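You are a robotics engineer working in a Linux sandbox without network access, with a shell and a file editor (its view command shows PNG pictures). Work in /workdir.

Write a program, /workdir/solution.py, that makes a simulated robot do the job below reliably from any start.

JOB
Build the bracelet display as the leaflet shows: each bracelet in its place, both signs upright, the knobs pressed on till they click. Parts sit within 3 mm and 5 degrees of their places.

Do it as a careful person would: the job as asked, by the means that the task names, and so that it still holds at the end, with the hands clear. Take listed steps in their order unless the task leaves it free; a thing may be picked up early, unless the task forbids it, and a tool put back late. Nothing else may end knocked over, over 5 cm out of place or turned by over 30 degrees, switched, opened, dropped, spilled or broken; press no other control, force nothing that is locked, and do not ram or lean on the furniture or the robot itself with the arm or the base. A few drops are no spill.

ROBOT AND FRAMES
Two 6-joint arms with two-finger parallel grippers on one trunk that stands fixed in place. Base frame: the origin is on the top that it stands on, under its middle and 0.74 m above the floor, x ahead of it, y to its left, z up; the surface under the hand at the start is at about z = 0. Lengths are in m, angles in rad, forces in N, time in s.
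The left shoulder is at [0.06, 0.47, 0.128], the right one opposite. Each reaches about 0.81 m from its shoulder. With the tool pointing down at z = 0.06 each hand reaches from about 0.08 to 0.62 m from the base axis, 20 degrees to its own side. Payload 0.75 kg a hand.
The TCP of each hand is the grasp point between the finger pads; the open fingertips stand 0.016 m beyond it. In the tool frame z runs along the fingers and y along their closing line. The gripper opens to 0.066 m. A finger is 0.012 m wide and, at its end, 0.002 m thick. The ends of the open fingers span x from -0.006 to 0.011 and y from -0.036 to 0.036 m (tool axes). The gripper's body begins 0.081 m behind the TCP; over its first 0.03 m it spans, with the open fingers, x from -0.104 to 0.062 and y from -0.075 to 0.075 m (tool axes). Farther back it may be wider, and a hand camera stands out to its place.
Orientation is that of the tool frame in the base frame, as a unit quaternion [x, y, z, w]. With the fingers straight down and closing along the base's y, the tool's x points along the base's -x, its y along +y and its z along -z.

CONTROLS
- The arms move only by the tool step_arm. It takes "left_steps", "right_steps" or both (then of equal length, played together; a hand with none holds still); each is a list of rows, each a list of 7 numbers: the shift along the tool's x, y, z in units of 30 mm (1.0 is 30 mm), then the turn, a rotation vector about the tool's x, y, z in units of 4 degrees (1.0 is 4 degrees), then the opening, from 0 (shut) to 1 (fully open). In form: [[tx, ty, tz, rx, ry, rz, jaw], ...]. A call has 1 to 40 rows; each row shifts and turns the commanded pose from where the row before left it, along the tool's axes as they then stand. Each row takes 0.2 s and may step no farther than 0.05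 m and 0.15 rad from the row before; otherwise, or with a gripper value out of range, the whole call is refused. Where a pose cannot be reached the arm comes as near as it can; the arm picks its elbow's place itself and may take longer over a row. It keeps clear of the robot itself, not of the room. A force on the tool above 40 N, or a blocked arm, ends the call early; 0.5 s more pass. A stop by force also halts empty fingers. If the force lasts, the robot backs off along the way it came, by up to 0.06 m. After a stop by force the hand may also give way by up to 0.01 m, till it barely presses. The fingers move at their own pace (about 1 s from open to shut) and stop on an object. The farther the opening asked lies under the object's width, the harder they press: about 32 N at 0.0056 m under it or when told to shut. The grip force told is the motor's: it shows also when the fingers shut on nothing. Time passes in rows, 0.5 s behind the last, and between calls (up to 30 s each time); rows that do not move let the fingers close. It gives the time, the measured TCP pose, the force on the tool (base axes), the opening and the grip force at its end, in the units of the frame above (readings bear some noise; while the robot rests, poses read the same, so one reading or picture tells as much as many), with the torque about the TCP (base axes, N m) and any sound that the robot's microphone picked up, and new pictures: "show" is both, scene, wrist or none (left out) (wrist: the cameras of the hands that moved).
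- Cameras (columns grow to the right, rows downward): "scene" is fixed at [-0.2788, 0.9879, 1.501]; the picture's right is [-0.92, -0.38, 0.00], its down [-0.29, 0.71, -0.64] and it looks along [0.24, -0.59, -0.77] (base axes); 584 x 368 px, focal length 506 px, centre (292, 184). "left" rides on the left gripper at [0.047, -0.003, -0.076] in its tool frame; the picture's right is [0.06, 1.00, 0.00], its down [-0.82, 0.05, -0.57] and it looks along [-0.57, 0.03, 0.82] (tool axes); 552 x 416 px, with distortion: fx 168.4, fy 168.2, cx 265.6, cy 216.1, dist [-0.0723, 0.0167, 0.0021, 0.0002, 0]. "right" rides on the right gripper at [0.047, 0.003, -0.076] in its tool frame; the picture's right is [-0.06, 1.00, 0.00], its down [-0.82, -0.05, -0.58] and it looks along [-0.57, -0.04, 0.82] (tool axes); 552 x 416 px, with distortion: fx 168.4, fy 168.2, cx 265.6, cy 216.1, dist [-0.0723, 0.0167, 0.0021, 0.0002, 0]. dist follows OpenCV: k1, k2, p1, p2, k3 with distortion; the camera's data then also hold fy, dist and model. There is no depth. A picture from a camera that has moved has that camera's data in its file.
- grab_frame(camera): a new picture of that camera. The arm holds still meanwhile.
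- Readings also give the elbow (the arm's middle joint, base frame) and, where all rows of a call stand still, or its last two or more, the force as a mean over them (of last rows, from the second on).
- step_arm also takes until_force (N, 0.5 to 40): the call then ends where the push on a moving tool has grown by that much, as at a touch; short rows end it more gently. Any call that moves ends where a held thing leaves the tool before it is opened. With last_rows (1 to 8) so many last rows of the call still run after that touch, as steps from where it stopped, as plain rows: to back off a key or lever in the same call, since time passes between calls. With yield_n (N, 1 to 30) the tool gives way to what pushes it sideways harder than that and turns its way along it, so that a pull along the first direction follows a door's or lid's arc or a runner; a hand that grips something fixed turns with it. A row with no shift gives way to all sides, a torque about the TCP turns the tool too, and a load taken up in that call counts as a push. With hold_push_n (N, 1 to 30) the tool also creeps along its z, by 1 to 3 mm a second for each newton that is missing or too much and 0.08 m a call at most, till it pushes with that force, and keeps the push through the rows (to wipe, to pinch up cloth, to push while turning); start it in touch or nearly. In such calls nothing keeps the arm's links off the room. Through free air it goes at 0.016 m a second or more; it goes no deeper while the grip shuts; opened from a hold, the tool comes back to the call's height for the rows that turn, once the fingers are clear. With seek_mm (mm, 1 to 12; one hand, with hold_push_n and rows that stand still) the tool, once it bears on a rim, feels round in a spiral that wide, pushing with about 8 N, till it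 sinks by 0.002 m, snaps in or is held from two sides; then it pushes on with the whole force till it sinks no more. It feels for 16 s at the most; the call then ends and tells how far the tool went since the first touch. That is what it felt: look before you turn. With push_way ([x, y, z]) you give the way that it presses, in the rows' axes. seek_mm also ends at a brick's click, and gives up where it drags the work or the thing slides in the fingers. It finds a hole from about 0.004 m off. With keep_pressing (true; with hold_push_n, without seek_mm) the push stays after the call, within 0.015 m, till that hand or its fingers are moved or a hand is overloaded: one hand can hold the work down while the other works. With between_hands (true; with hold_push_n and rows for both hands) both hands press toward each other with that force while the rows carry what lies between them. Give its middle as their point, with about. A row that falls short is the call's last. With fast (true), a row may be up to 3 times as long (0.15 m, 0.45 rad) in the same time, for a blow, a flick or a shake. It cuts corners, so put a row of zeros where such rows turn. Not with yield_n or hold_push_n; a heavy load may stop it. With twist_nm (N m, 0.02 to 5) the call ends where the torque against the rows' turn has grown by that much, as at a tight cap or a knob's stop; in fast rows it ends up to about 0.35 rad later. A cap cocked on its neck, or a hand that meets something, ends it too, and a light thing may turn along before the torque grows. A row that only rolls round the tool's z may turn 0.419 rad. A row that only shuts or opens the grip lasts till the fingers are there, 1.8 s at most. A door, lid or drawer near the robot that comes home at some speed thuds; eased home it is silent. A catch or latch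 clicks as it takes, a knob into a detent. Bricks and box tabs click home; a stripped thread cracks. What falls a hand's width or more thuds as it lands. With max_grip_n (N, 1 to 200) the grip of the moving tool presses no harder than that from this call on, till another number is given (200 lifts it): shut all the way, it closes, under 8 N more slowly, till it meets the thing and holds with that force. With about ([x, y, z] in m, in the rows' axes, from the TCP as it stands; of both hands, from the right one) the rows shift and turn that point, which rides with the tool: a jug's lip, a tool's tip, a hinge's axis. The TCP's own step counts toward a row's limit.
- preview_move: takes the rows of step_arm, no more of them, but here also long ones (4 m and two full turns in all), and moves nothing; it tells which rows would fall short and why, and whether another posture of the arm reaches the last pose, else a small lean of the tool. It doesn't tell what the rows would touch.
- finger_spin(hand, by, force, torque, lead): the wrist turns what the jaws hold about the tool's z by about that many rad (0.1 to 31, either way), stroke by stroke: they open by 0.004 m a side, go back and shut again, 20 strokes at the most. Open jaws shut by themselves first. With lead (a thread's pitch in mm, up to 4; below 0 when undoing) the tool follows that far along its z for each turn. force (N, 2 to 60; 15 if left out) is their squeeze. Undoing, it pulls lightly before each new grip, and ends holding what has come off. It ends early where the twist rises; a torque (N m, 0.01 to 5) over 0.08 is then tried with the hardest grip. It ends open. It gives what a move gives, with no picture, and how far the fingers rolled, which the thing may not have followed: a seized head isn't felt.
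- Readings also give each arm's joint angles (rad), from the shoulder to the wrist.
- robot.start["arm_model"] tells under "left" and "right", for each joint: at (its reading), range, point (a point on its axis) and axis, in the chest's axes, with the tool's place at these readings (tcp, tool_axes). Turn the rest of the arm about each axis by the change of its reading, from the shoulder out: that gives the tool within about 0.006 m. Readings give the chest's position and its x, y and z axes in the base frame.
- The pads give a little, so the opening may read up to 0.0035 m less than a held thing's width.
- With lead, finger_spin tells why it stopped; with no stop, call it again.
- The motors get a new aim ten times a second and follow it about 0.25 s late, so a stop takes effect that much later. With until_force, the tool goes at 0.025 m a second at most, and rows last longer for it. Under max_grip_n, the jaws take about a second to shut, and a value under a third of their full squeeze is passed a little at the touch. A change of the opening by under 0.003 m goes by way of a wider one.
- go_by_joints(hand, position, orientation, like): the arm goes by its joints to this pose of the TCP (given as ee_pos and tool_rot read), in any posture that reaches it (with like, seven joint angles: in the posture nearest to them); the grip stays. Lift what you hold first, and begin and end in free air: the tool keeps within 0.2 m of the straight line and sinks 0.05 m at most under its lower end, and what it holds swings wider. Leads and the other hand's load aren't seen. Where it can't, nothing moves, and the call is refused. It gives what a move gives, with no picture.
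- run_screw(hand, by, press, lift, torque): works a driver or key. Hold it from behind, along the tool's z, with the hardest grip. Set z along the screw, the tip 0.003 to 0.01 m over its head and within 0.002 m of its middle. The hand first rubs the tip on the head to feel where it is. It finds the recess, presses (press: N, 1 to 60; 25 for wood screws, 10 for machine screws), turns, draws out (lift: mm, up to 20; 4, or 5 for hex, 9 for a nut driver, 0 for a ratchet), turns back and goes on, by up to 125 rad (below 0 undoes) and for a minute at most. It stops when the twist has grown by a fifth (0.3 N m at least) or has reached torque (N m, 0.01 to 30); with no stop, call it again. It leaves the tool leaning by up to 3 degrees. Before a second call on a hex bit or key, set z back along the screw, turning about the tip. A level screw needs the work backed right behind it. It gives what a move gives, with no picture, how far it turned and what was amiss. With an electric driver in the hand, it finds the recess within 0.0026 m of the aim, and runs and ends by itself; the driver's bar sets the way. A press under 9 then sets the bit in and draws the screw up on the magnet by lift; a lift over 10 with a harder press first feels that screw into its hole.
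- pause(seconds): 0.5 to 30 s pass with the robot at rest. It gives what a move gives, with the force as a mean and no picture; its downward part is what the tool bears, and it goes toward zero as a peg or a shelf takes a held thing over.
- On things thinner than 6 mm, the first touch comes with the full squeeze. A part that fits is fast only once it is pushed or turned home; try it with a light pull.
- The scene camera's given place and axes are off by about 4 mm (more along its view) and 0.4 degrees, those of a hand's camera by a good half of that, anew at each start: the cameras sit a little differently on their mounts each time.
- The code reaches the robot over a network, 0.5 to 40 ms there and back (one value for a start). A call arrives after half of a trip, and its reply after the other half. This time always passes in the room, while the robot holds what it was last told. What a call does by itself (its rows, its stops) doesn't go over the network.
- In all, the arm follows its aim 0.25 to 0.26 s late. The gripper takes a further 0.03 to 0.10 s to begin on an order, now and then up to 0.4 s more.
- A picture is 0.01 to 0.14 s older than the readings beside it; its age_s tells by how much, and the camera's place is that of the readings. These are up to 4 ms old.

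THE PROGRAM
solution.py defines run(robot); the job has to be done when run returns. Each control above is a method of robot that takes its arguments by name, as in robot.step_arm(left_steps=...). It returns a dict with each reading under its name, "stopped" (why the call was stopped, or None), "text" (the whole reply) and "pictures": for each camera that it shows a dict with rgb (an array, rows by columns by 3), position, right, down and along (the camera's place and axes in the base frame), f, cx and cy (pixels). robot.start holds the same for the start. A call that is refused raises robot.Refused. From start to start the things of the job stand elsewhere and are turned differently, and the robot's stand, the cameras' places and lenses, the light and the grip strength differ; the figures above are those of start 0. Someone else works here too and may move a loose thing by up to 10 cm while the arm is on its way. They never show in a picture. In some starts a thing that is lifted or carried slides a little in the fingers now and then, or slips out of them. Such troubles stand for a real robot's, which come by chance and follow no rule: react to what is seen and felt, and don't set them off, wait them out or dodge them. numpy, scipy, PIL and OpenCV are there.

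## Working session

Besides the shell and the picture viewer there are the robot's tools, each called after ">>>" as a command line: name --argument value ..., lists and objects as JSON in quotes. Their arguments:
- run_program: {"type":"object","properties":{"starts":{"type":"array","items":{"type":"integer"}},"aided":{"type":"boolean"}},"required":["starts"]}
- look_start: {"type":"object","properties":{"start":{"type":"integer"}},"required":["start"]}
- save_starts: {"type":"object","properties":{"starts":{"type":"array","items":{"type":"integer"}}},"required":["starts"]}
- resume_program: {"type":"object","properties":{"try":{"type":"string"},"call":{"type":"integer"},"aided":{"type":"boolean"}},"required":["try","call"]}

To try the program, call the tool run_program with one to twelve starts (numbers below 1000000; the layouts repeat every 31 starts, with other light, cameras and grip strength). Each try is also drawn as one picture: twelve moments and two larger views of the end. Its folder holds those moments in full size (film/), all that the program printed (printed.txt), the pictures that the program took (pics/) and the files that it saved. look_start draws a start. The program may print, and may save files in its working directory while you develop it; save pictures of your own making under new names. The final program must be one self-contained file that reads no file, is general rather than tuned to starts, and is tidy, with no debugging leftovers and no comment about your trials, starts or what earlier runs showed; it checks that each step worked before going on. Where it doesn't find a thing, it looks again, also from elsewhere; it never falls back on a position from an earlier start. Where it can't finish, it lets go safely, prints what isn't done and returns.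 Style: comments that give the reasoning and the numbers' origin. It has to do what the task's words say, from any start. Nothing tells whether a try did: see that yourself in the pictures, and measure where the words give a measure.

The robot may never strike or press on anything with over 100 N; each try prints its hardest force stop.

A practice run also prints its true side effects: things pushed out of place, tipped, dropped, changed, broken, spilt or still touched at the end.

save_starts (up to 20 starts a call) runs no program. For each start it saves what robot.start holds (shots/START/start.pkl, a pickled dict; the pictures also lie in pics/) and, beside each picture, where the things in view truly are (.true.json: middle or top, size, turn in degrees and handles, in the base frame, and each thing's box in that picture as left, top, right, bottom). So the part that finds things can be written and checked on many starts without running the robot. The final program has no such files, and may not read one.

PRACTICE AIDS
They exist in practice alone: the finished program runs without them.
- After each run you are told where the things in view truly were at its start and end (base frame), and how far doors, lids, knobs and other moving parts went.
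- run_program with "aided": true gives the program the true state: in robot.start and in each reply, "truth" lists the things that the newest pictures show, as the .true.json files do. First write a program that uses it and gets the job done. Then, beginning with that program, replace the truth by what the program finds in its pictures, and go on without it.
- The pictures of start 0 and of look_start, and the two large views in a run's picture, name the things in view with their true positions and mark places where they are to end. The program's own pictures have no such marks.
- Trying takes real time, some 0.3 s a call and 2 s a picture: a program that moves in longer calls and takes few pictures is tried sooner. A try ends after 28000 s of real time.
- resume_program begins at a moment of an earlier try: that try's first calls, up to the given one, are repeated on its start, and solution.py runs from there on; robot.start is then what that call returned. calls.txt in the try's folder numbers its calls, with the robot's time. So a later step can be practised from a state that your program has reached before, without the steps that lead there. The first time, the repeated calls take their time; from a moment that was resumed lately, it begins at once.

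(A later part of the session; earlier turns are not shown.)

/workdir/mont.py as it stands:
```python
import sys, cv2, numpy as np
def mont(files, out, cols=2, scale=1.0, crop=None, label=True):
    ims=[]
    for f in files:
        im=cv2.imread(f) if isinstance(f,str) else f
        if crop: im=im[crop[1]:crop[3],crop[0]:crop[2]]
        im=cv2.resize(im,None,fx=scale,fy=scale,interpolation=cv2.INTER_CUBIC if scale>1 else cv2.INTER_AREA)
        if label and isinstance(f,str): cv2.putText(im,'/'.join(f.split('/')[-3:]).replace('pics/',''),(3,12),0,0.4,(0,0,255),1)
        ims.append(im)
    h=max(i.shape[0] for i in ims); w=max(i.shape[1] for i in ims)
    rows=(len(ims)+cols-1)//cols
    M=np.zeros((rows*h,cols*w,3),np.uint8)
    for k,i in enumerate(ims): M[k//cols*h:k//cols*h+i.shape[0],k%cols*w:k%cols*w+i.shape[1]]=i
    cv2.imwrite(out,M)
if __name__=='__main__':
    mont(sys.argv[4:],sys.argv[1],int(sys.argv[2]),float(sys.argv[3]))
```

View /workdir/tmp/a.png

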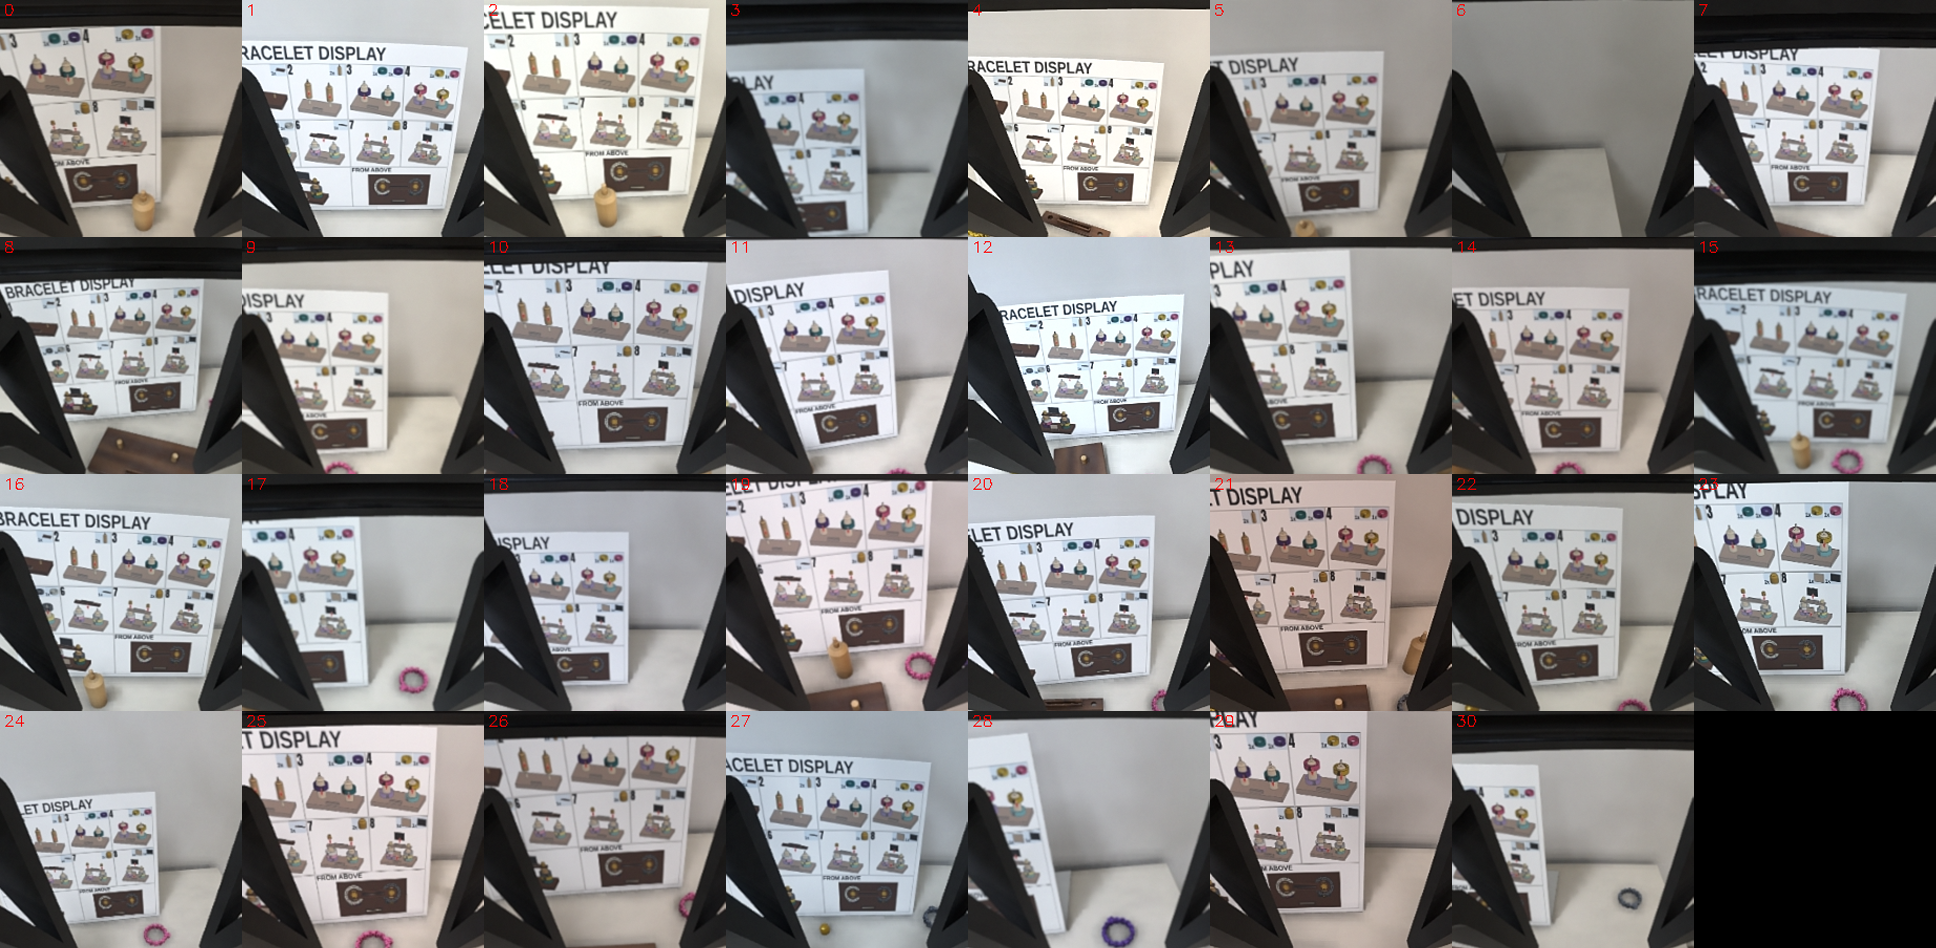

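View /workdir/tmp/b.png

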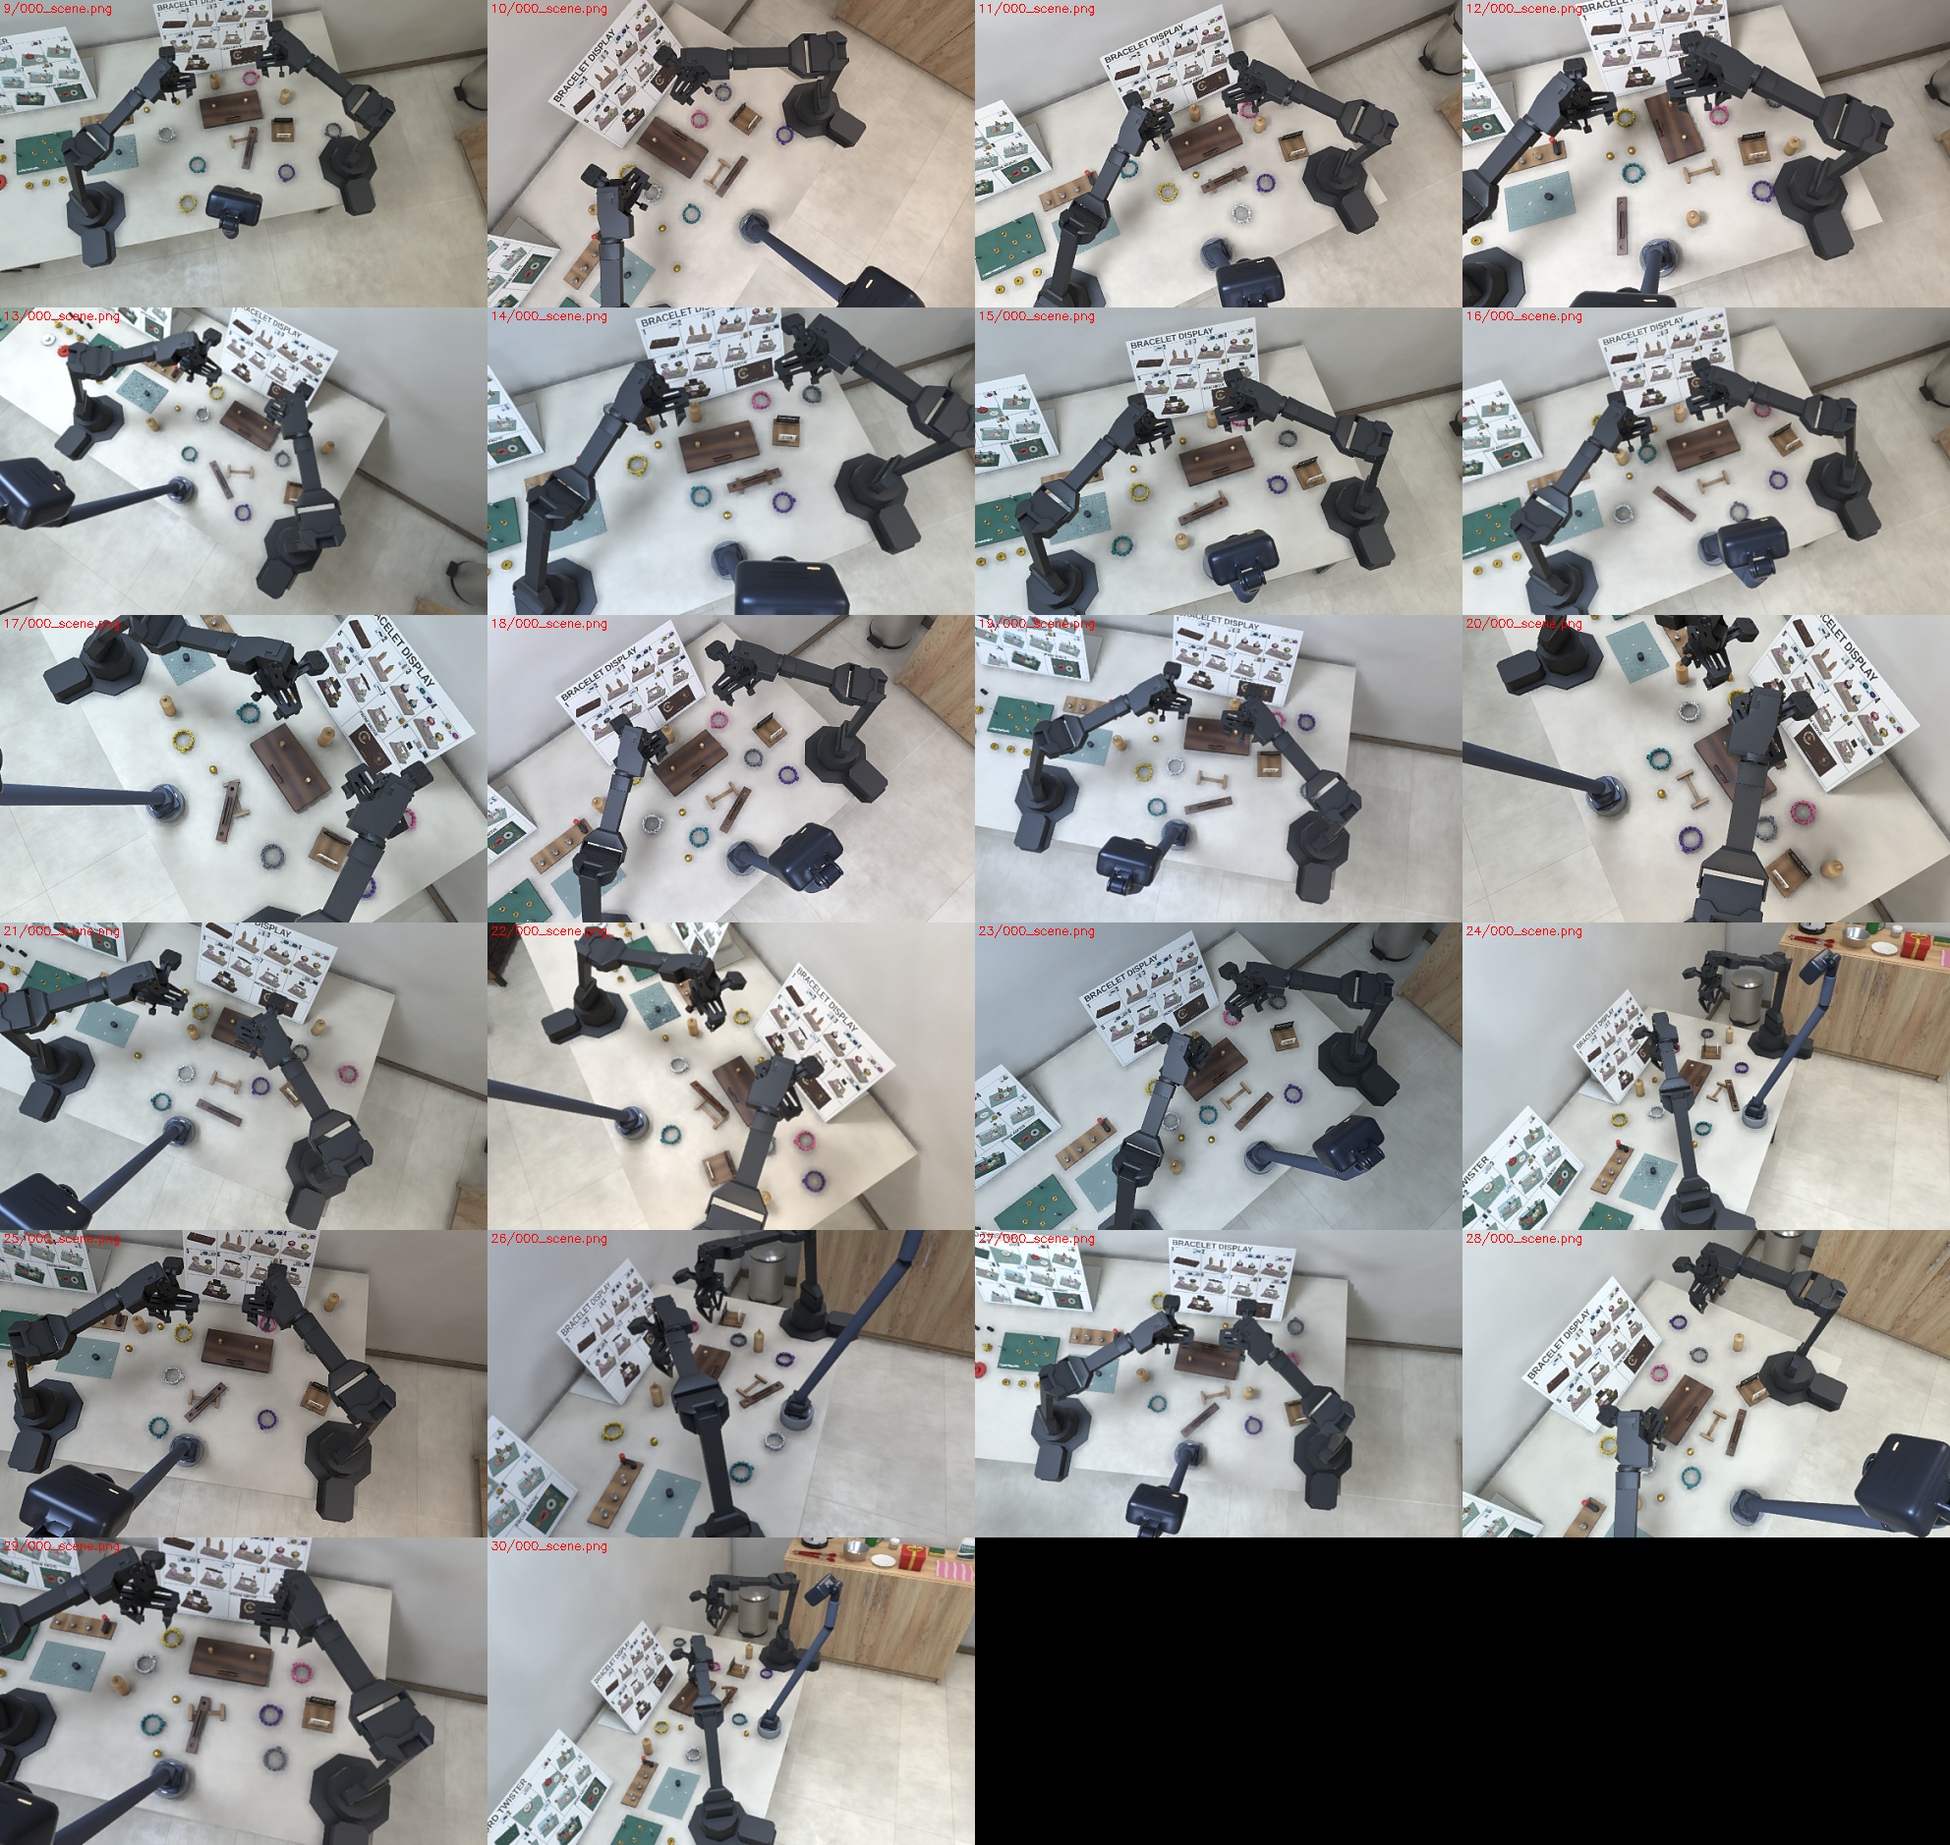

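```bash
cd /workdir; mkdir -p dev; cat > dev/devlib.py <<'E'
import numpy as np, os, sys, time, pickle, json
from scipy.spatial.transform import Rotation as Rot
DOWN=np.array([[-1.,0,0],[0,1,0],[0,0,-1]])
def ori(yaw=0,pitch=0,roll=0):
    return Rot.from_euler('z',yaw,degrees=True).as_matrix()@Rot.from_euler('y',-pitch,degrees=True).as_matrix()@Rot.from_euler('x',roll,degrees=True).as_matrix()@DOWN
def rv2m(v): return Rot.from_rotvec(v).as_matrix()
def m2rv(m): return Rot.from_matrix(m).as_rotvec()
J6=[0,1,3,4,5,6]
class Kin:
    def __init__(s,start,side):
        m=start['arm_model'][side]; c=np.array(start['chest position']); A=np.array(start['chest axes']).T
        s.at=np.array(m['at'])[J6]; s.ax=np.array(m['axis'])[J6]@A.T; s.ax/=np.linalg.norm(s.ax,axis=1)[:,None]
        s.pt=np.array(m['point'])[J6]@A.T+c; s.rng=np.array(m['range'])[J6]
        s.tcp=A@np.array(m['tcp'])+c; s.R0=Rot.from_matrix(A@np.array(m['tool_axes']).T).as_matrix()
    def fk(s,q,jac=False):
        R=np.eye(3); t=np.zeros(3); ax=[];pt=[]
        for i in range(6):
            ax.append(R@s.ax[i]); pt.append(R@s.pt[i]+t)
            Ri=rv2m(s.ax[i]*(q[i]-s.at[i])); t=t+R@(s.pt[i]-Ri@s.pt[i]); R=R@Ri
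        p=R@s.tcp+t; Rt=R@s.R0
        if not jac: return p,Rt
        ax=np.array(ax);pt=np.array(pt)
        return p,Rt,np.vstack([np.cross(ax,p-pt).T,ax.T])
    def ik(s,p,R,q0,it=60):
        q=np.array(q0,float)
        for _ in range(it):
            pp,RR,J=s.fk(q,True); e=np.r_[p-pp,m2rv(R@RR.T)]
            if np.abs(e).max()<1e-6: return q
            d=np.linalg.solve(J.T@J+1e-6*np.eye(6),J.T@e); q=q+d*min(1,0.3/np.abs(d).max())
            q=np.clip(q,s.rng[:,0],s.rng[:,1])
        return None
class Log:
    def __init__(s,robot):
        s.r=robot; s.log=[]; s.start=robot.start; s.Refused=robot.Refused; s.log.append(('start',{},robot.start,None)); s.note=None
    def __getattr__(s,n):
        def f(**k):
            t=time.time(); r=getattr(s.r,n)(**k); s.log.append((n,k,r,s.note)); r['wall']=time.time()-t; return r
        return f
    def save(s): pickle.dump(s.log,open('log.pkl','wb'))
class Arm:
    def __init__(s,robot,side):
        s.r=robot; s.side=side; s.kin=Kin(robot.start,side); s.read(robot.start); s.cp=s.p.copy(); s.cR=s.R.copy(); s.jaw=1.; s.cq=s.q.copy()
    def read(s,r):
        s.last=r; s.p=np.array(r[s.side+'_ee_pos']); s.R=Rot.from_quat(r[s.side+'_tool_rot']).as_matrix(); s.q=np.array(r[s.side+'_joint angles'])[J6]
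    def rows(s,p,R,jaw,step=0.04,ang=0.13):
        rv=Rot.from_matrix(s.cR.T@R).as_rotvec(); d=np.array(p)-s.cp
        n=max(1,int(np.ceil(max(np.linalg.norm(d)/step,np.linalg.norm(rv)/ang))))
        out=[]; Rc=s.cR
        for i in range(n):
            out.append([float(x) for x in (*(Rc.T@d/n/0.03),*(np.degrees(rv/n)/4),jaw)]); Rc=Rc@Rot.from_rotvec(rv/n).as_matrix()
        return out
    def go(s,p,R,jaw=None,show=None,still=0,step=0.04,v=True,**k):
        q=s.kin.ik(np.array(p),R,s.cq)
        if q is None or q[2]<0.35: print('unreachable',p); return None
        if jaw is not None: s.jaw=jaw
        rows=s.rows(p,R,s.jaw,step)+[[0,0,0,0,0,0,s.jaw]]*still
        if show: k['show']=show
        s.r.note=dict(side=s.side,cp=np.array(p),cR=R,cq=q)
        r=s.r.step_arm(**{s.side+'_steps':rows},**k); s.cp=np.array(p,float); s.cR=R; s.cq=q; s.read(r)
        if v: print(s.side,'cmd',np.round(p,4),'err mm',np.round((s.p-s.cp)*1e3,1),'dq',np.round((s.q-q)*1e3),'F',r[s.side+'_contact_force'],'t',r['t'],r['stopped'],round(r['wall'],2))
        return r
    def goq(s,q,**k):
        p,R=s.kin.fk(q); return s.go(p,R,**k)
    def sync(s,p,R):
        q=s.kin.ik(np.array(p),R,s.cq); s.r.note=dict(side=s.side,cp=np.array(p),cR=R,cq=q)
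        r=s.r.go_by_joints(hand=s.side,position=[float(x) for x in p],orientation=[float(x) for x in Rot.from_matrix(R).as_quat()],like=[float(x) for x in np.insert(q,2,0)])
        s.cp=np.array(p,float); s.cR=R; s.cq=q; s.read(r); return r
E
cat > solution.py <<'E'
import sys; sys.path.insert(0,'/workdir/dev')
from devlib import *
def run(robot):
    rb=Log(robot); t0=time.time()
    try:
        L=Arm(rb,'left'); R=Arm(rb,'right')
        L.go([0.25,0.3,0.25],ori(0))
        r=R.sync([0.33,-0.15,0.18],ori(0)); print(r['text'])
        r=rb.preview_move(right_steps=[[-10,0,0,0,0,0,1]]); print(r['text'],r.keys())
        q0=R.cq.copy()
        for j in range(6):
            q=q0.copy()
            for d in [.01]*4+[-.01]*8+[.005]*12+[-.02]:
                q[j]+=d; R.goq(q,v=False)
        for k in range(3):
            rb.note=None; r=rb.pause(seconds=2)
        rng=np.random.default_rng(1)
        for k in range(40):
            R.go(rng.uniform([0.15,-0.3,0.14],[0.42,-0.05,0.25]),ori(rng.uniform(-60,60),rng.uniform(-15,25)),v=False)
            rb.note=None; rb.pause(seconds=1)
        print('wall',time.time()-t0)
    finally: rb.save()
E
```

```text
(no output)
```

>>> run_program --starts '[0,1]'

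```text
start 0: the program ran to its end; ended at 260 s after 236 calls; force stops 0; side effects: none; picture: runs/005_start0/film.png
truly, at the start (base frame, m): display base middle [0.36, -0.08, 0.022], turned -90.0 degrees; display roll middle [0.28, 0.149, 0.049], turned 65.0 degrees; display roll middle [0.48, -0.207, 0.049], turned -15.0 degrees; purple bracelet middle [0.018, -0.137, 0.009], turned -16.0 degrees; teal bracelet middle [0.471, 0.236, 0.009], turned -14.0 degrees; pink bracelet middle [0.482, -0.449, 0.009], turned 26.0 degrees; yellow bracelet middle [0.455, 0.115, 0.009], turned -117.0 degrees; white bracelet middle [0.174, 0.138, 0.009], turned -90.0 degrees; grey bracelet middle [0.36, -0.272, 0.009], turned 23.0 degrees; top bar middle [0.2, -0.119, 0.019], turned 149.0 degrees; header sign middle [0.211, -0.382, 0.035], turned -115.0 degrees; price sign middle [0.156, -0.357, 0.03], turned -115.0 degrees; brass knob middle [0.354, 0.223, 0.011], turned -119.0 degrees; brass knob middle [0.237, 0.022, 0.011], turned 61.0 degrees; bar rest middle [0.193, -0.1, 0.006], turned -78.0 degrees; hand crank middle [0.404, 0.32, 0.031], turned -180.0 degrees
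truly, at the end (base frame, m): display base middle [0.36, -0.08, 0.022], turned -90.0 degrees; display roll middle [0.28, 0.149, 0.049], turned 65.0 degrees; display roll middle [0.48, -0.207, 0.049], turned -15.0 degrees; purple bracelet middle [0.018, -0.137, 0.009], turned -16.0 degrees; teal bracelet middle [0.471, 0.236, 0.009], turned -14.0 degrees; pink bracelet middle [0.482, -0.449, 0.009], turned 26.0 degrees; yellow bracelet middle [0.455, 0.115, 0.009], turned -117.0 degrees; white bracelet middle [0.174, 0.138, 0.009], turned -90.0 degrees; grey bracelet middle [0.36, -0.272, 0.009], turned 23.0 degrees; top bar middle [0.2, -0.119, 0.019], turned 149.0 degrees; header sign middle [0.211, -0.382, 0.035], turned -115.0 degrees; price sign middle [0.156, -0.357, 0.03], turned -115.0 degrees; brass knob middle [0.354, 0.223, 0.011], turned -119.0 degrees; brass knob middle [0.237, 0.022, 0.011], turned 61.0 degrees; bar rest middle [0.193, -0.1, 0.006], turned -78.0 degrees; sign holder middle [0.183, -0.37, 0.01], turned -115.0 degrees
left cmd [0.25 0.3  0.25] err mm [ 2.7 -2.9 -0.8] dq [  0.  16. -11.   1.   1.   4.] F [6.4, -5.6, 5.6] t 1.8 None 1.43
t: 2.7
left_ee_pos: [0.252, 0.2987, 0.2488]
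left_tool_rot: [-0.002, 1.0, 0.001, -0.003]
left_contact_force: [6.1, -8.1, 6.4]
left_ft_torque: [0.28, 0.22, 0.01]
left_grip_width: 0.0657
left_gripper_force: 0.0
left_joint angles: [0.726, -0.332, 0.0, 1.845, 0.003, 1.634, 0.73]
left_elbow: [0.0286, 0.4967, 0.4303]
right_ee_pos: [0.3315, -0.1512, 0.1796]
right_tool_rot: [0.0, 1.0, -0.003, -0.002]
right_contact_force: [2.0, 2.1, 5.4]
right_ft_torque: [-0.27, 0.2, 0.0]
right_grip_width: 0.066
right_gripper_force: 0.0
right_joint angles: [0.866, 0.213, 0.0, 1.456, 0.0, 1.48, 0.866]
right_elbow: [0.1399, -0.3752, 0.4091]
chest position: [-0.0001, 0.0001, 0.1278]
chest axes: [[1.0, 0.0, 0.0], [0.0, 1.0, 0.0], [0.0, 0.0, 1.0]]
right hand would fall short: row 1 (row 1: the arm is stretched; short by 0.121 m and 0.0 rad; no clear posture reaches the last pose from here) dict_keys(['stopped', 'text', 'right hand would fall short', 'pictures', 'wall'])
wall 217.20000529289246

start 1: the program ran to its end; ended at 255 s after 236 calls; force stops 0; side effects: none; picture: runs/005_start1/film.png
truly, at the start (base frame, m): display base middle [0.36, -0.08, 0.022], turned -90.0 degrees; display roll middle [0.331, 0.099, 0.049], turned -128.0 degrees; display roll middle [0.395, -0.488, 0.049], turned -115.0 degrees; purple bracelet middle [0.204, -0.208, 0.009], turned 177.0 degrees; teal bracelet middle [0.152, 0.125, 0.009], turned 76.0 degrees; pink bracelet middle [0.312, -0.274, 0.009], turned 80.0 degrees; yellow bracelet middle [0.363, 0.237, 0.009], turned -69.0 degrees; white bracelet middle [0.464, 0.107, 0.009], turned -1.0 degrees; grey bracelet middle [0.262, -0.474, 0.009], turned -71.0 degrees; top bar middle [0.162, -0.035, 0.02], turned 94.0 degrees; header sign middle [0.197, -0.332,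 0.035], turned -113.0 degrees; price sign middle [0.142, -0.309, 0.03], turned -113.0 degrees; brass knob middle [0.522, 0.17, 0.011], turned 114.0 degrees; brass knob middle [0.468, 0.033, 0.011], turned 40.0 degrees; hand crank middle [0.404, 0.32, 0.031], turned -180.0 degrees; bar rest middle [0.196, -0.089, 0.006], turned -66.0 degrees
truly, at the end (base frame, m): display base middle [0.36, -0.08, 0.022], turned -90.0 degrees; display roll middle [0.331, 0.099, 0.049], turned -128.0 degrees; display roll middle [0.395, -0.488, 0.049], turned -115.0 degrees; purple bracelet middle [0.204, -0.208, 0.009], turned 177.0 degrees; teal bracelet middle [0.152, 0.125, 0.009], turned 76.0 degrees; pink bracelet middle [0.312, -0.274, 0.009], turned 80.0 degrees; yellow bracelet middle [0.363, 0.237, 0.009], turned -69.0 degrees; white bracelet middle [0.464, 0.107, 0.009], turned -1.0 degrees; grey bracelet middle [0.262, -0.474, 0.009], turned -71.0 degrees; top bar middle [0.162, -0.035, 0.02], turned 94.0 degrees; header sign middle [0.197, -0.332, 0.035], turned -113.0 degrees; price sign middle [0.142, -0.309, 0.03], turned -113.0 degrees; brass knob middle [0.522, 0.17, 0.011], turned 114.0 degrees; brass knob middle [0.468, 0.033, 0.011], turned 40.0 degrees; bar rest middle [0.196, -0.089, 0.006], turned -66.0 degrees; sign holder middle [0.17, -0.321, 0.01], turned -113.0 degrees
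left cmd [0.25 0.3  0.25] err mm [ 1.5 -3.  -0.1] dq [ 5.  8. -8. -1. -3.  2.] F [6.7, -6.6, 4.3] t 1.6 None 1.47
t: 2.7
left_ee_pos: [0.2505, 0.2987, 0.2497]
left_tool_rot: [0.002, 1.0, 0.0, 0.001]
left_contact_force: [6.0, -6.0, 4.2]
left_ft_torque: [-0.11, -0.18, 0.04]
left_grip_width: 0.066
left_gripper_force: 0.2
left_joint angles: [0.733, -0.339, 0.0, 1.848, 0.0, 1.632, 0.73]
left_elbow: [0.0288, 0.4991, 0.4311]
right_ee_pos: [0.3304, -0.148, 0.1642]
right_tool_rot: [-0.001, 1.0, -0.014, -0.013]
right_contact_force: [9.3, 11.8, 1.6]
right_ft_torque: [-0.14, 0.17, -0.02]
right_grip_width: 0.0659
right_gripper_force: 0.0
right_joint angles: [0.871, 0.246, 0.0, 1.461, 0.002, 1.473, 0.869]
right_elbow: [0.1394, -0.3716, 0.4061]
chest position: [-0.0, 0.0, 0.128]
chest axes: [[1.0, 0.0, 0.0], [0.0, 1.0, 0.0], [0.0, 0.0, 1.0]]
right hand would fall short: row 1 (row 1: the arm is stretched; short by 0.122 m and 0.0 rad; no clear posture reaches the last pose from here) dict_keys(['stopped', 'text', 'right hand would fall short', 'pictures', 'wall'])
wall 204.5028657913208
```

```bash
cd /workdir; ls runs
```

```text
003_start1
004_start0
005_start0
005_start1
```

```bash
cd /workdir; cat > dev/an1.py <<'E'
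import sys; sys.path.insert(0,'/workdir/dev')
from devlib import *
np.set_printoptions(linewidth=200,suppress=True,precision=1)
for run in ('005_start0','005_start1'):
    log=pickle.load(open(f'runs/{run}/log.pkl','rb')); st=log[0][2]; K=Kin(st,'right')
    rows=[]
    for n,k,r,note in log[1:]:
        if n=='preview_move': continue
        if note: cur=note
        if cur['side']!='right': continue
        q=np.array(r['right_joint angles'])[J6]; p=np.array(r['right_ee_pos']); pf,Rf,J=K.fk(q,True)
        tau=J.T@np.r_[r['right_contact_force'],r['right_ft_torque']]
        rows.append((n,cur['cq'],q,tau,p-pf,r['t']))
    q0=rows[0][1]
    for j in range(6):
        s=rows[1+25*j:26+25*j]
        print('joint',j); print(' cmd ',np.array([(x[1]-q0)[j] for x in s])*1e3); print(' act ',np.array([(x[2]-q0)[j] for x in s])*1e3)
        print(' tau10',np.array([x[3][j] for x in s])*10)
    print('fk err',np.std([x[4] for x in rows],0)*1e4,np.mean([x[4] for x in rows],0)*1e4)
    E=np.array([x[1]-x[2] for x in rows]); T=np.array([x[3] for x in rows])
    for j in range(6):
        a=np.polyfit(E[:,j],T[:,j],1); print(j,np.round(a,3).tolist(),np.std(T[:,j]-np.polyval(a,E[:,j])).round(3))
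    for i in range(154,180,2): print((rows[i][1]-rows[i-1][1])*1e3,(rows[i][2]-rows[i][1])*1e3,(rows[i+1][2]-rows[i][1])*1e3, round(rows[i][5]-rows[i-1][5],1))
E
python3 dev/an1.py
```

```text
joint 0
 cmd  [ 10.  20.  30.  40.  30.  20.  10.  -0. -10. -20. -30. -40. -35. -30. -25. -20. -15. -10.  -5.   0.   5.  10.  15.  20.  -0.]
 act  [  6.5  20.5  25.5  36.5  32.5  22.5  11.5   1.5  -9.5 -19.5 -24.5 -38.5 -38.5 -36.5 -26.5 -23.5 -19.5 -12.5  -9.5  -5.5  -0.5   4.5  11.5  17.5   1.5]
 tau10 [-5.   0.  -6.1 -0.3  1.1  0.  -0.3 -0.2  2.8  2.9  0.9  0.5 -0.4 -1.3  3.  -1.3 -1.5 -3.8  1.3 -0.3 -4.5 -0.9 -3.1 -1.4  2.6]
joint 1
 cmd  [ 10.  20.  30.  40.  30.  20.  10.  -0. -10. -20. -30. -40. -35. -30. -25. -20. -15. -10.  -5.  -0.   5.  10.  15.  20.  -0.]
 act  [10.1 17.1 33.1 40.1 40.1 40.1 40.1 33.1 24.1 17.1 10.1 -1.9 -3.9 -3.9 -3.9 -3.9 -3.9 -3.9 -3.9  3.1  5.1 15.1 21.1 26.1 26.1]
 tau10 [-13.5 -17.8  -4.1 -12.8   1.2  -1.9  -3.1  -0.7   8.   16.3  17.   14.7   8.6   0.5  -2.7   5.7  -8.2  -0.2  -6.5   2.5  -6.5   5.7  -4.1   2.2   5.4]
joint 2
 cmd  [ 10.  20.  30.  40.  30.  20.  10.   0. -10. -20. -30. -40. -35. -30. -25. -20. -15. -10.  -5.   0.   5.  10.  15.  20.   0.]
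 act  [  7.2  16.2  28.2  40.2  40.2  36.2  26.2  21.2  10.2  -3.8 -11.8 -20.8 -20.8 -18.8 -18.8 -18.8 -11.8  -8.8  -1.8   5.2   9.2  17.2  17.2  21.2  17.2]
 tau10 [-10.  -30.3 -32.9 -32.4 -14.4  30.5  21.4  13.3  26.7  19.6  26.3  27.2   9.5 -23.7 -36.9 -11.1 -22.1 -34.3 -31.6 -30.9 -34.8 -36.4 -14.6 -30.1  25.1]
joint 3
 cmd  [ 10.  20.  30.  40.  30.  20.  10.  -0. -10. -20. -30. -40. -35. -30. -25. -20. -15. -10.  -5.  -0.   5.  10.  15.  20.  -0.]
 act  [  4.3  13.3  22.3  34.3  32.3  23.3   6.3   6.3  -7.7 -21.7 -24.7 -38.7 -37.7 -37.7 -31.7 -31.7 -17.7 -17.7  -5.7  -5.7  -5.7   6.3   6.3  11.3  -2.7]
 tau10 [ 0.4  1.1 -0.5  0.3  2.4  1.4 -0.7  1.4  1.1 -2.4  1.4 -1.4 -0.9 -0.7  0.4 -3.  -0.1  0.4  0.4 -2.3 -0.4 -1.6 -0.4 -2.   0.4]
joint 4
 cmd  [ 10.  20.  30.  40.  30.  20.  10.   0. -10. -20. -30. -40. -35. -30. -25. -20. -15. -10.  -5.   0.   5.  10.  15.  20.   0.]
 act  [ -2.5  10.5  20.5  25.5  27.5  20.5  11.5   3.5  -5.5 -14.5 -24.5 -37.5 -38.5 -37.5 -37.5 -35.5 -26.5 -19.5 -16.5 -16.5  -0.5  -0.5  -0.5  10.5   1.5]
 tau10 [-14.7 -12.  -12.1 -17.2  -0.9  -7.    0.7   1.4   6.5   8.8   9.4   1.9  -7.    1.4 -12.4 -15.3  -6.4  -0.3  -4.5 -15.3   5.   -4.7 -12.1  -5.6   2.4]
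joint 5
 cmd  [ 10.  20.  30.  40.  30.  20.  10.   0. -10. -20. -30. -40. -35. -30. -25. -20. -15. -10.  -5.  -0.   5.  10.  15.  20.   0.]
 act  [  0.4  11.4  19.4  30.4  32.4  14.4  11.4   0.4  -1.6 -18.6 -32.6 -35.6 -35.6 -37.6 -30.6 -28.6 -20.6 -15.6 -13.6  -6.6  -1.6   4.4   7.4  14.4   4.4]
 tau10 [-0.3 -0.3 -0.2 -0.  -0.1  0.1  0.1 -0.2  0.3  0.4  0.4  0.1  0.5  0.  -0.3  0.1 -0.3 -0.3 -0.3 -0.2 -0.3 -0.2  0.  -0.3  0.3]
fk err [2.5 2.2 2.8] [ 0.9 -0.7  1.9]
0 [-31.529, 0.029] 0.321
1 [11.777, 0.388] 0.793
2 [-208.096, -2.584] 1.727
3 [-5.469, 0.004] 0.148
4 [79.902, -0.416] 1.393
5 [-1.842, 0.001] 0.026
[ 188.5  212.3 -236.8    4.7   68.5 -751.4] [ -4.    1.8  27.   -5.4 -13.    4.8] [ -2.    3.8  24.   -5.4 -13.    2.8] 2.2
[-70.9 -74.   37.  183.3 146.6 772.9] [ 0.9 39.8  3.  -8.7 -4.7 -7.1] [-1.1 35.8 11.  -5.7 -4.7 -5.1] 1.9
[-188.   -88.5  142.1 -178.8 -157.8 -696.6] [ 2.  39.3  1.9 -4.9  1.2  1.5] [-0.  33.3  6.9 -4.9 -1.8 -1.5] 1.8
[ -87.7 -447.9  526.    68.2 -108.8 1125.7] [ -1.3  29.2  -4.1  -6.1   4.  -12.3] [ -1.3  28.2  -2.1  -6.1   4.  -10.3] 2.5
[ -106.7    25.4    -2.7   106.9  -413.4 -1791.7] [-2.6 -4.2 10.6 -7.   3.4  3.4] [-2.6 -4.2 10.6 -5.   2.4  1.4] 3.2
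[ 405.3  397.6 -411.8 -596.8  460.4 2250.2] [ -4.9  -2.9  23.4  -3.2 -12.   -7.8] [-4.9  1.1 17.4 -2.2 -6.  -5.8] 3.3
[ -279.3  -519.8   432.6   386.3  -151.  -1623.1] [ 0.4 22.9  3.8 -9.5 -6.   6.3] [-0.6 21.9  3.8 -7.5 -4.   2.3] 2.8
[-297.5  494.7 -531.   134.5  389.9  367.4] [ -0.1  -5.8  28.8  -8.  -16.9  -7. ] [ -2.1   0.2  19.8  -8.  -11.9  -5. ] 1.7
[ 672.8  158.2 -237.8 -432.6 -100.1 1075.2] [ -4.9  -4.9  36.5   4.7 -17.9  -2.2] [ -2.9  -0.9  29.5  -1.3 -14.9  -0.2] 1.7
[ -29.6 -280.9  336.    23.2    9.   213.1] [  3.7  34.9   5.5  -6.5 -12.8   2.7] [  2.7  29.9  12.5  -6.5 -10.8   2.7] 1.1
[ -163.7   360.5  -343.5   336.2    32.4 -1531.1] [  0.4  -2.5  28.   -7.7 -15.2   4.8] [ -1.6  -0.5  25.   -7.7 -15.2   3.8] 2.8
[ 390.4 -348.5  258.1  -68.5  -91.9  234. ] [-3.1 33.9  6.  -2.2 -2.4  1.8] [-3.1 29.9  9.  -2.2 -2.4  1.8] 1.5
[-375.1 -697.6  770.3 -117.  -299.5  -20.8] [14.  15.5  1.6 -9.2  6.1 11.6] [ 7.  12.5  4.6 -9.2  4.1 10.6] 1.8
joint 0
 cmd  [ 10.  20.  30.  40.  30.  20.  10.  -0. -10. -20. -30. -40. -35. -30. -25. -20. -15. -10.  -5.  -0.   5.  10.  15.  20.  -0.]
 act  [  8.3  15.3  31.3  34.3  34.3  22.3  15.3   6.3  -3.7 -16.7 -26.7 -36.7 -38.7 -31.7 -29.7 -24.7 -19.7 -12.7  -7.7  -3.7  -0.7   1.3  11.3  13.3   3.3]
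 tau10 [-2.  -2.4 -4.7 -5.9 -1.4  3.7  0.8  1.3  6.4  4.7  5.6  1.8 -2.2 -5.3 -0.1 -5.1 -2.6  0.8 -3.2 -3.5 -1.9  1.3 -4.3 -3.8  0.2]
joint 1
 cmd  [ 10.  20.  30.  40.  30.  20.  10.  -0. -10. -20. -30. -40. -35. -30. -25. -20. -15. -10.  -5.  -0.   5.  10.  15.  20.  -0.]
 act  [29.7 29.7 35.7 42.7 43.7 43.7 42.7 42.7 29.7 22.7 14.7  0.7 -3.3 -3.3 -3.3 -3.3 -3.3 -3.3 -3.3  3.7  5.7 12.7 19.7 22.7 22.7]
 tau10 [ -6.2   3.3  -1.3  -6.6  -8.4   9.9  12.9  20.7  13.8  19.7  24.9  11.5   0.5  -5.3  -3.9  -9.9  11.8   0.1 -13.9  -5.1  -7.2  -0.2  -4.1   3.    4.4]
joint 2
 cmd  [ 10.  20.  30.  40.  30.  20.  10.   0. -10. -20. -30. -40. -35. -30. -25. -20. -15. -10.  -5.   0.   5.  10.  15.  20.   0.]
 act  [  5.6  19.6  24.6  36.6  31.6  21.6  15.6  12.6  -1.4  -8.4 -20.4 -36.4 -36.4 -29.4 -27.4 -22.4 -17.4 -12.4  -5.4  -5.4  -1.4   5.6   8.6  17.6  10.6]
 tau10 [-16.2 -31.1 -28.3 -32.   33.1  32.   29.5  30.2  30.8  29.1  29.8  34.9  -8.7 -28.  -17.7 -30.1 -10.5 -25.5  -9.5 -22.3 -19.6 -33.4 -17.1 -31.3  30.1]
joint 3
 cmd  [ 10.  20.  30.  40.  30.  20.  10.  -0. -10. -20. -30. -40. -35. -30. -25. -20. -15. -10.  -5.  -0.   5.  10.  15.  20.  -0.]
 act  [  1.4  13.4  27.4  36.4  29.4  22.4  13.4   4.4  -7.6 -16.6 -24.6 -37.6 -37.6 -35.6 -31.6 -23.6 -23.6 -14.6  -7.6  -5.6   1.4   1.4   9.4  16.4   4.4]
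 tau10 [-2.  -2.2  2.2 -1.8 -1.3 -0.1  0.8 -0.2 -1.4 -0.3  2.5  1.  -1.3 -1.7 -1.1 -1.3 -1.2  0.8  0.5 -3.2  0.1 -2.1 -0.3  2.1  2.3]
joint 4
 cmd  [ 10.  20.  30.  40.  30.  20.  10.   0. -10. -20. -30. -40. -35. -30. -25. -20. -15. -10.  -5.   0.   5.  10.  15.  20.   0.]
 act  [  0.7   9.7  19.7  28.7  30.7  21.7  14.7   0.7  -8.3 -18.3 -32.3 -36.3 -37.3 -37.3 -27.3 -27.3 -27.3 -16.3 -16.3  -4.3  -4.3   2.7   4.7  14.7   0.7]
 tau10 [-14.2 -19.3 -16.4 -14.3   4.8  -1.7  10.1   2.6   4.1  -2.1 -12.7  -6.  -15.9 -15.1   2.3  -5.4 -20.5  -0.6 -16.7   8.9  -0.8   5.8  -9.5  -0.5   2.4]
joint 5
 cmd  [ 10.  20.  30.  40.  30.  20.  10.   0. -10. -20. -30. -40. -35. -30. -25. -20. -15. -10.  -5.  -0.   5.  10.  15.  20.   0.]
 act  [ -2.2  11.8  15.8  27.8  27.8  17.8   4.8  -3.2 -10.2 -21.2 -35.2 -42.2 -42.2 -33.2 -31.2 -26.2 -26.2 -19.2 -14.2  -7.2  -2.2  -0.2   6.8  15.8   3.8]
 tau10 [-0.1 -0.2 -0.2 -0.2  0.5  0.1  0.4  0.1  0.3  0.1  0.4  0.3  0.7 -0.3 -0.1 -0.  -0.1 -0.3 -0.1 -0.5 -0.2 -0.   0.1 -0.2  0.4]
fk err [2.2 2.5 3.3] [-0.4 -2.1 -0.4]
0 [-23.141, 0.038] 0.344
1 [4.397, 0.405] 0.784
2 [-186.911, -1.736] 1.837
3 [-9.618, 0.023] 0.163
4 [91.306, -0.472] 1.436
5 [-1.064, 0.007] 0.026
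[ 188.4  212.4 -236.8    4.7   68.4 -751.5] [ -7.   -5.7  32.3  -2.3 -13.6  -0.7] [ -7.   -5.7  31.3  -2.3 -13.6  -0.7] 2.2
[-70.8 -74.2  37.1 183.4 146.6 772.7] [ -1.2  41.5   4.2  -8.7  -6.2 -10.5] [-1.2 41.5  6.2 -6.7 -6.2 -9.5] 1.9
[-188.1  -88.5  142.1 -178.8 -157.8 -696.5] [  1.9  43.  -10.   -4.8  11.5   5. ] [-0.1 41.  -9.  -6.8  9.5  1. ] 1.5
[ -87.4 -447.7  525.5   68.2 -108.5 1126. ] [-1.7 31.7 -7.4 -5.1  0.  -9. ] [-1.7 31.7 -5.4 -5.1  0.  -6. ] 2.5
[ -107.     25.5    -2.8   106.7  -413.6 -1792. ] [-2.7  3.2 11.3 -4.8 -2.4 -1. ] [-2.7  3.2 11.3 -2.8 -5.4 -4. ] 3.1
[ 405.4  397.8 -411.8 -596.6  460.8 2250.8] [ -8.1  -0.6  22.1  -2.1 -11.2  -8.8] [-6.1  1.4 18.1 -2.1 -9.2 -1.8] 3.3
[ -279.2  -520.1   432.7   386.1  -151.2 -1623.4] [  2.1  30.5  -5.6 -11.2  -3.    8.6] [ 0.1 29.5 -4.6 -9.2 -3.   6.6] 2.7
[-297.8  494.2 -530.   134.7  389.4  366.8] [  2.   -4.7  19.5  -7.9 -11.5  -7.3] [-0.  -0.7 14.5 -5.9 -8.5 -5.3] 1.7
[ 673.1  158.7 -238.4 -432.6  -99.7 1075.9] [ -6.1  -2.4  30.8   5.7 -16.8  -1.2] [ -5.1   1.6  25.8   2.7 -14.8   0.8] 1.7
[ -29.4 -280.7  335.6   23.2    9.2  213.1] [ 5.3 34.3 -2.8 -3.5 -2.9 -3.3] [ 3.3 30.3  2.2 -1.5 -2.9  0.7] 1.1
[ -163.9   360.1  -342.7   336.1    31.8 -1531.7] [  2.3   0.3  25.9  -4.6 -13.7   4.4] [  0.3   2.3  22.9  -2.6 -10.7   3.4] 2.6
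[ 390.6 -348.   257.2  -68.6  -91.4  234.3] [-8.3 30.2 11.7  2.  -3.2 -3.9] [-4.3 29.2 11.7 -0.  -1.2 -2.9] 1.5
[-374.5 -697.7  770.1 -117.4 -299.   -20.1] [ -5.9  18.   -3.4   0.3   6.7 -13.8] [-12.9  11.    3.6   0.3  -0.3 -13.8] 1.7
```

```bash
cd /workdir; cat > solution.py <<'E'
import sys; sys.path.insert(0,'/workdir/dev')
from devlib import *
def run(robot):
    rb=Log(robot); t0=time.time()
    try:
        L=Arm(rb,'left'); R=Arm(rb,'right')
        L.sync([0.2,0.33,0.25],ori(0))
        R.sync([0.33,-0.15,0.2],ori(0))
        rng=np.random.default_rng(1)
        def tour(A,lo,hi,n,yaws):
            k=0
            while k<n:
                p=rng.uniform(lo,hi); Rm=ori(rng.uniform(*yaws),rng.uniform(-30,30),rng.uniform(-15,15))
                cam=p+Rm@[0.047,0,-0.076]; v=Rm.T@(np.array([0.36,-0.08,0.02])-cam)
                c=np.array([v[1],-0.82*v[0]-0.57*v[2],-0.57*v[0]+0.82*v[2]])
                if c[2]<0 or abs(c[0]/c[2])>0.6 or not -0.85<c[1]/c[2]<-0.3: continue
                q=A.kin.ik(p,Rm,A.cq)
                if q is None or q[2]<0.5 or abs(q[3])>1.2: continue
                A.go(p,Rm,still=2,show='wrist',v=False); k+=1
        tour(R,[0.15,-0.35,0.13],[0.48,0.03,0.27],24,(-100,140))
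        R.go([0.3,-0.35,0.25],ori(0))
        tour(L,[0.15,-0.1,0.13],[0.48,0.2,0.27],14,(-140,100))
        print('wall',time.time()-t0)
    finally: rb.save()
E
python3 - <<'E'
import cv2
from mont import mont
P='runs/004_start0/pics/'
a=cv2.imread(P+'019_right.png')[0:200,140:500]; b=cv2.imread(P+'022_right.png')[0:330,200:480]; c=cv2.imread(P+'029_right.png')[70:220,260:410]; d=cv2.imread(P+'012_right.png')[0:130,20:170]
mont([a,b],'tmp/a.png',2,2.7)
mont([c,d[::-1,::-1].copy()],'tmp/b.png',2,5)
E
```

```text
(no output)
```

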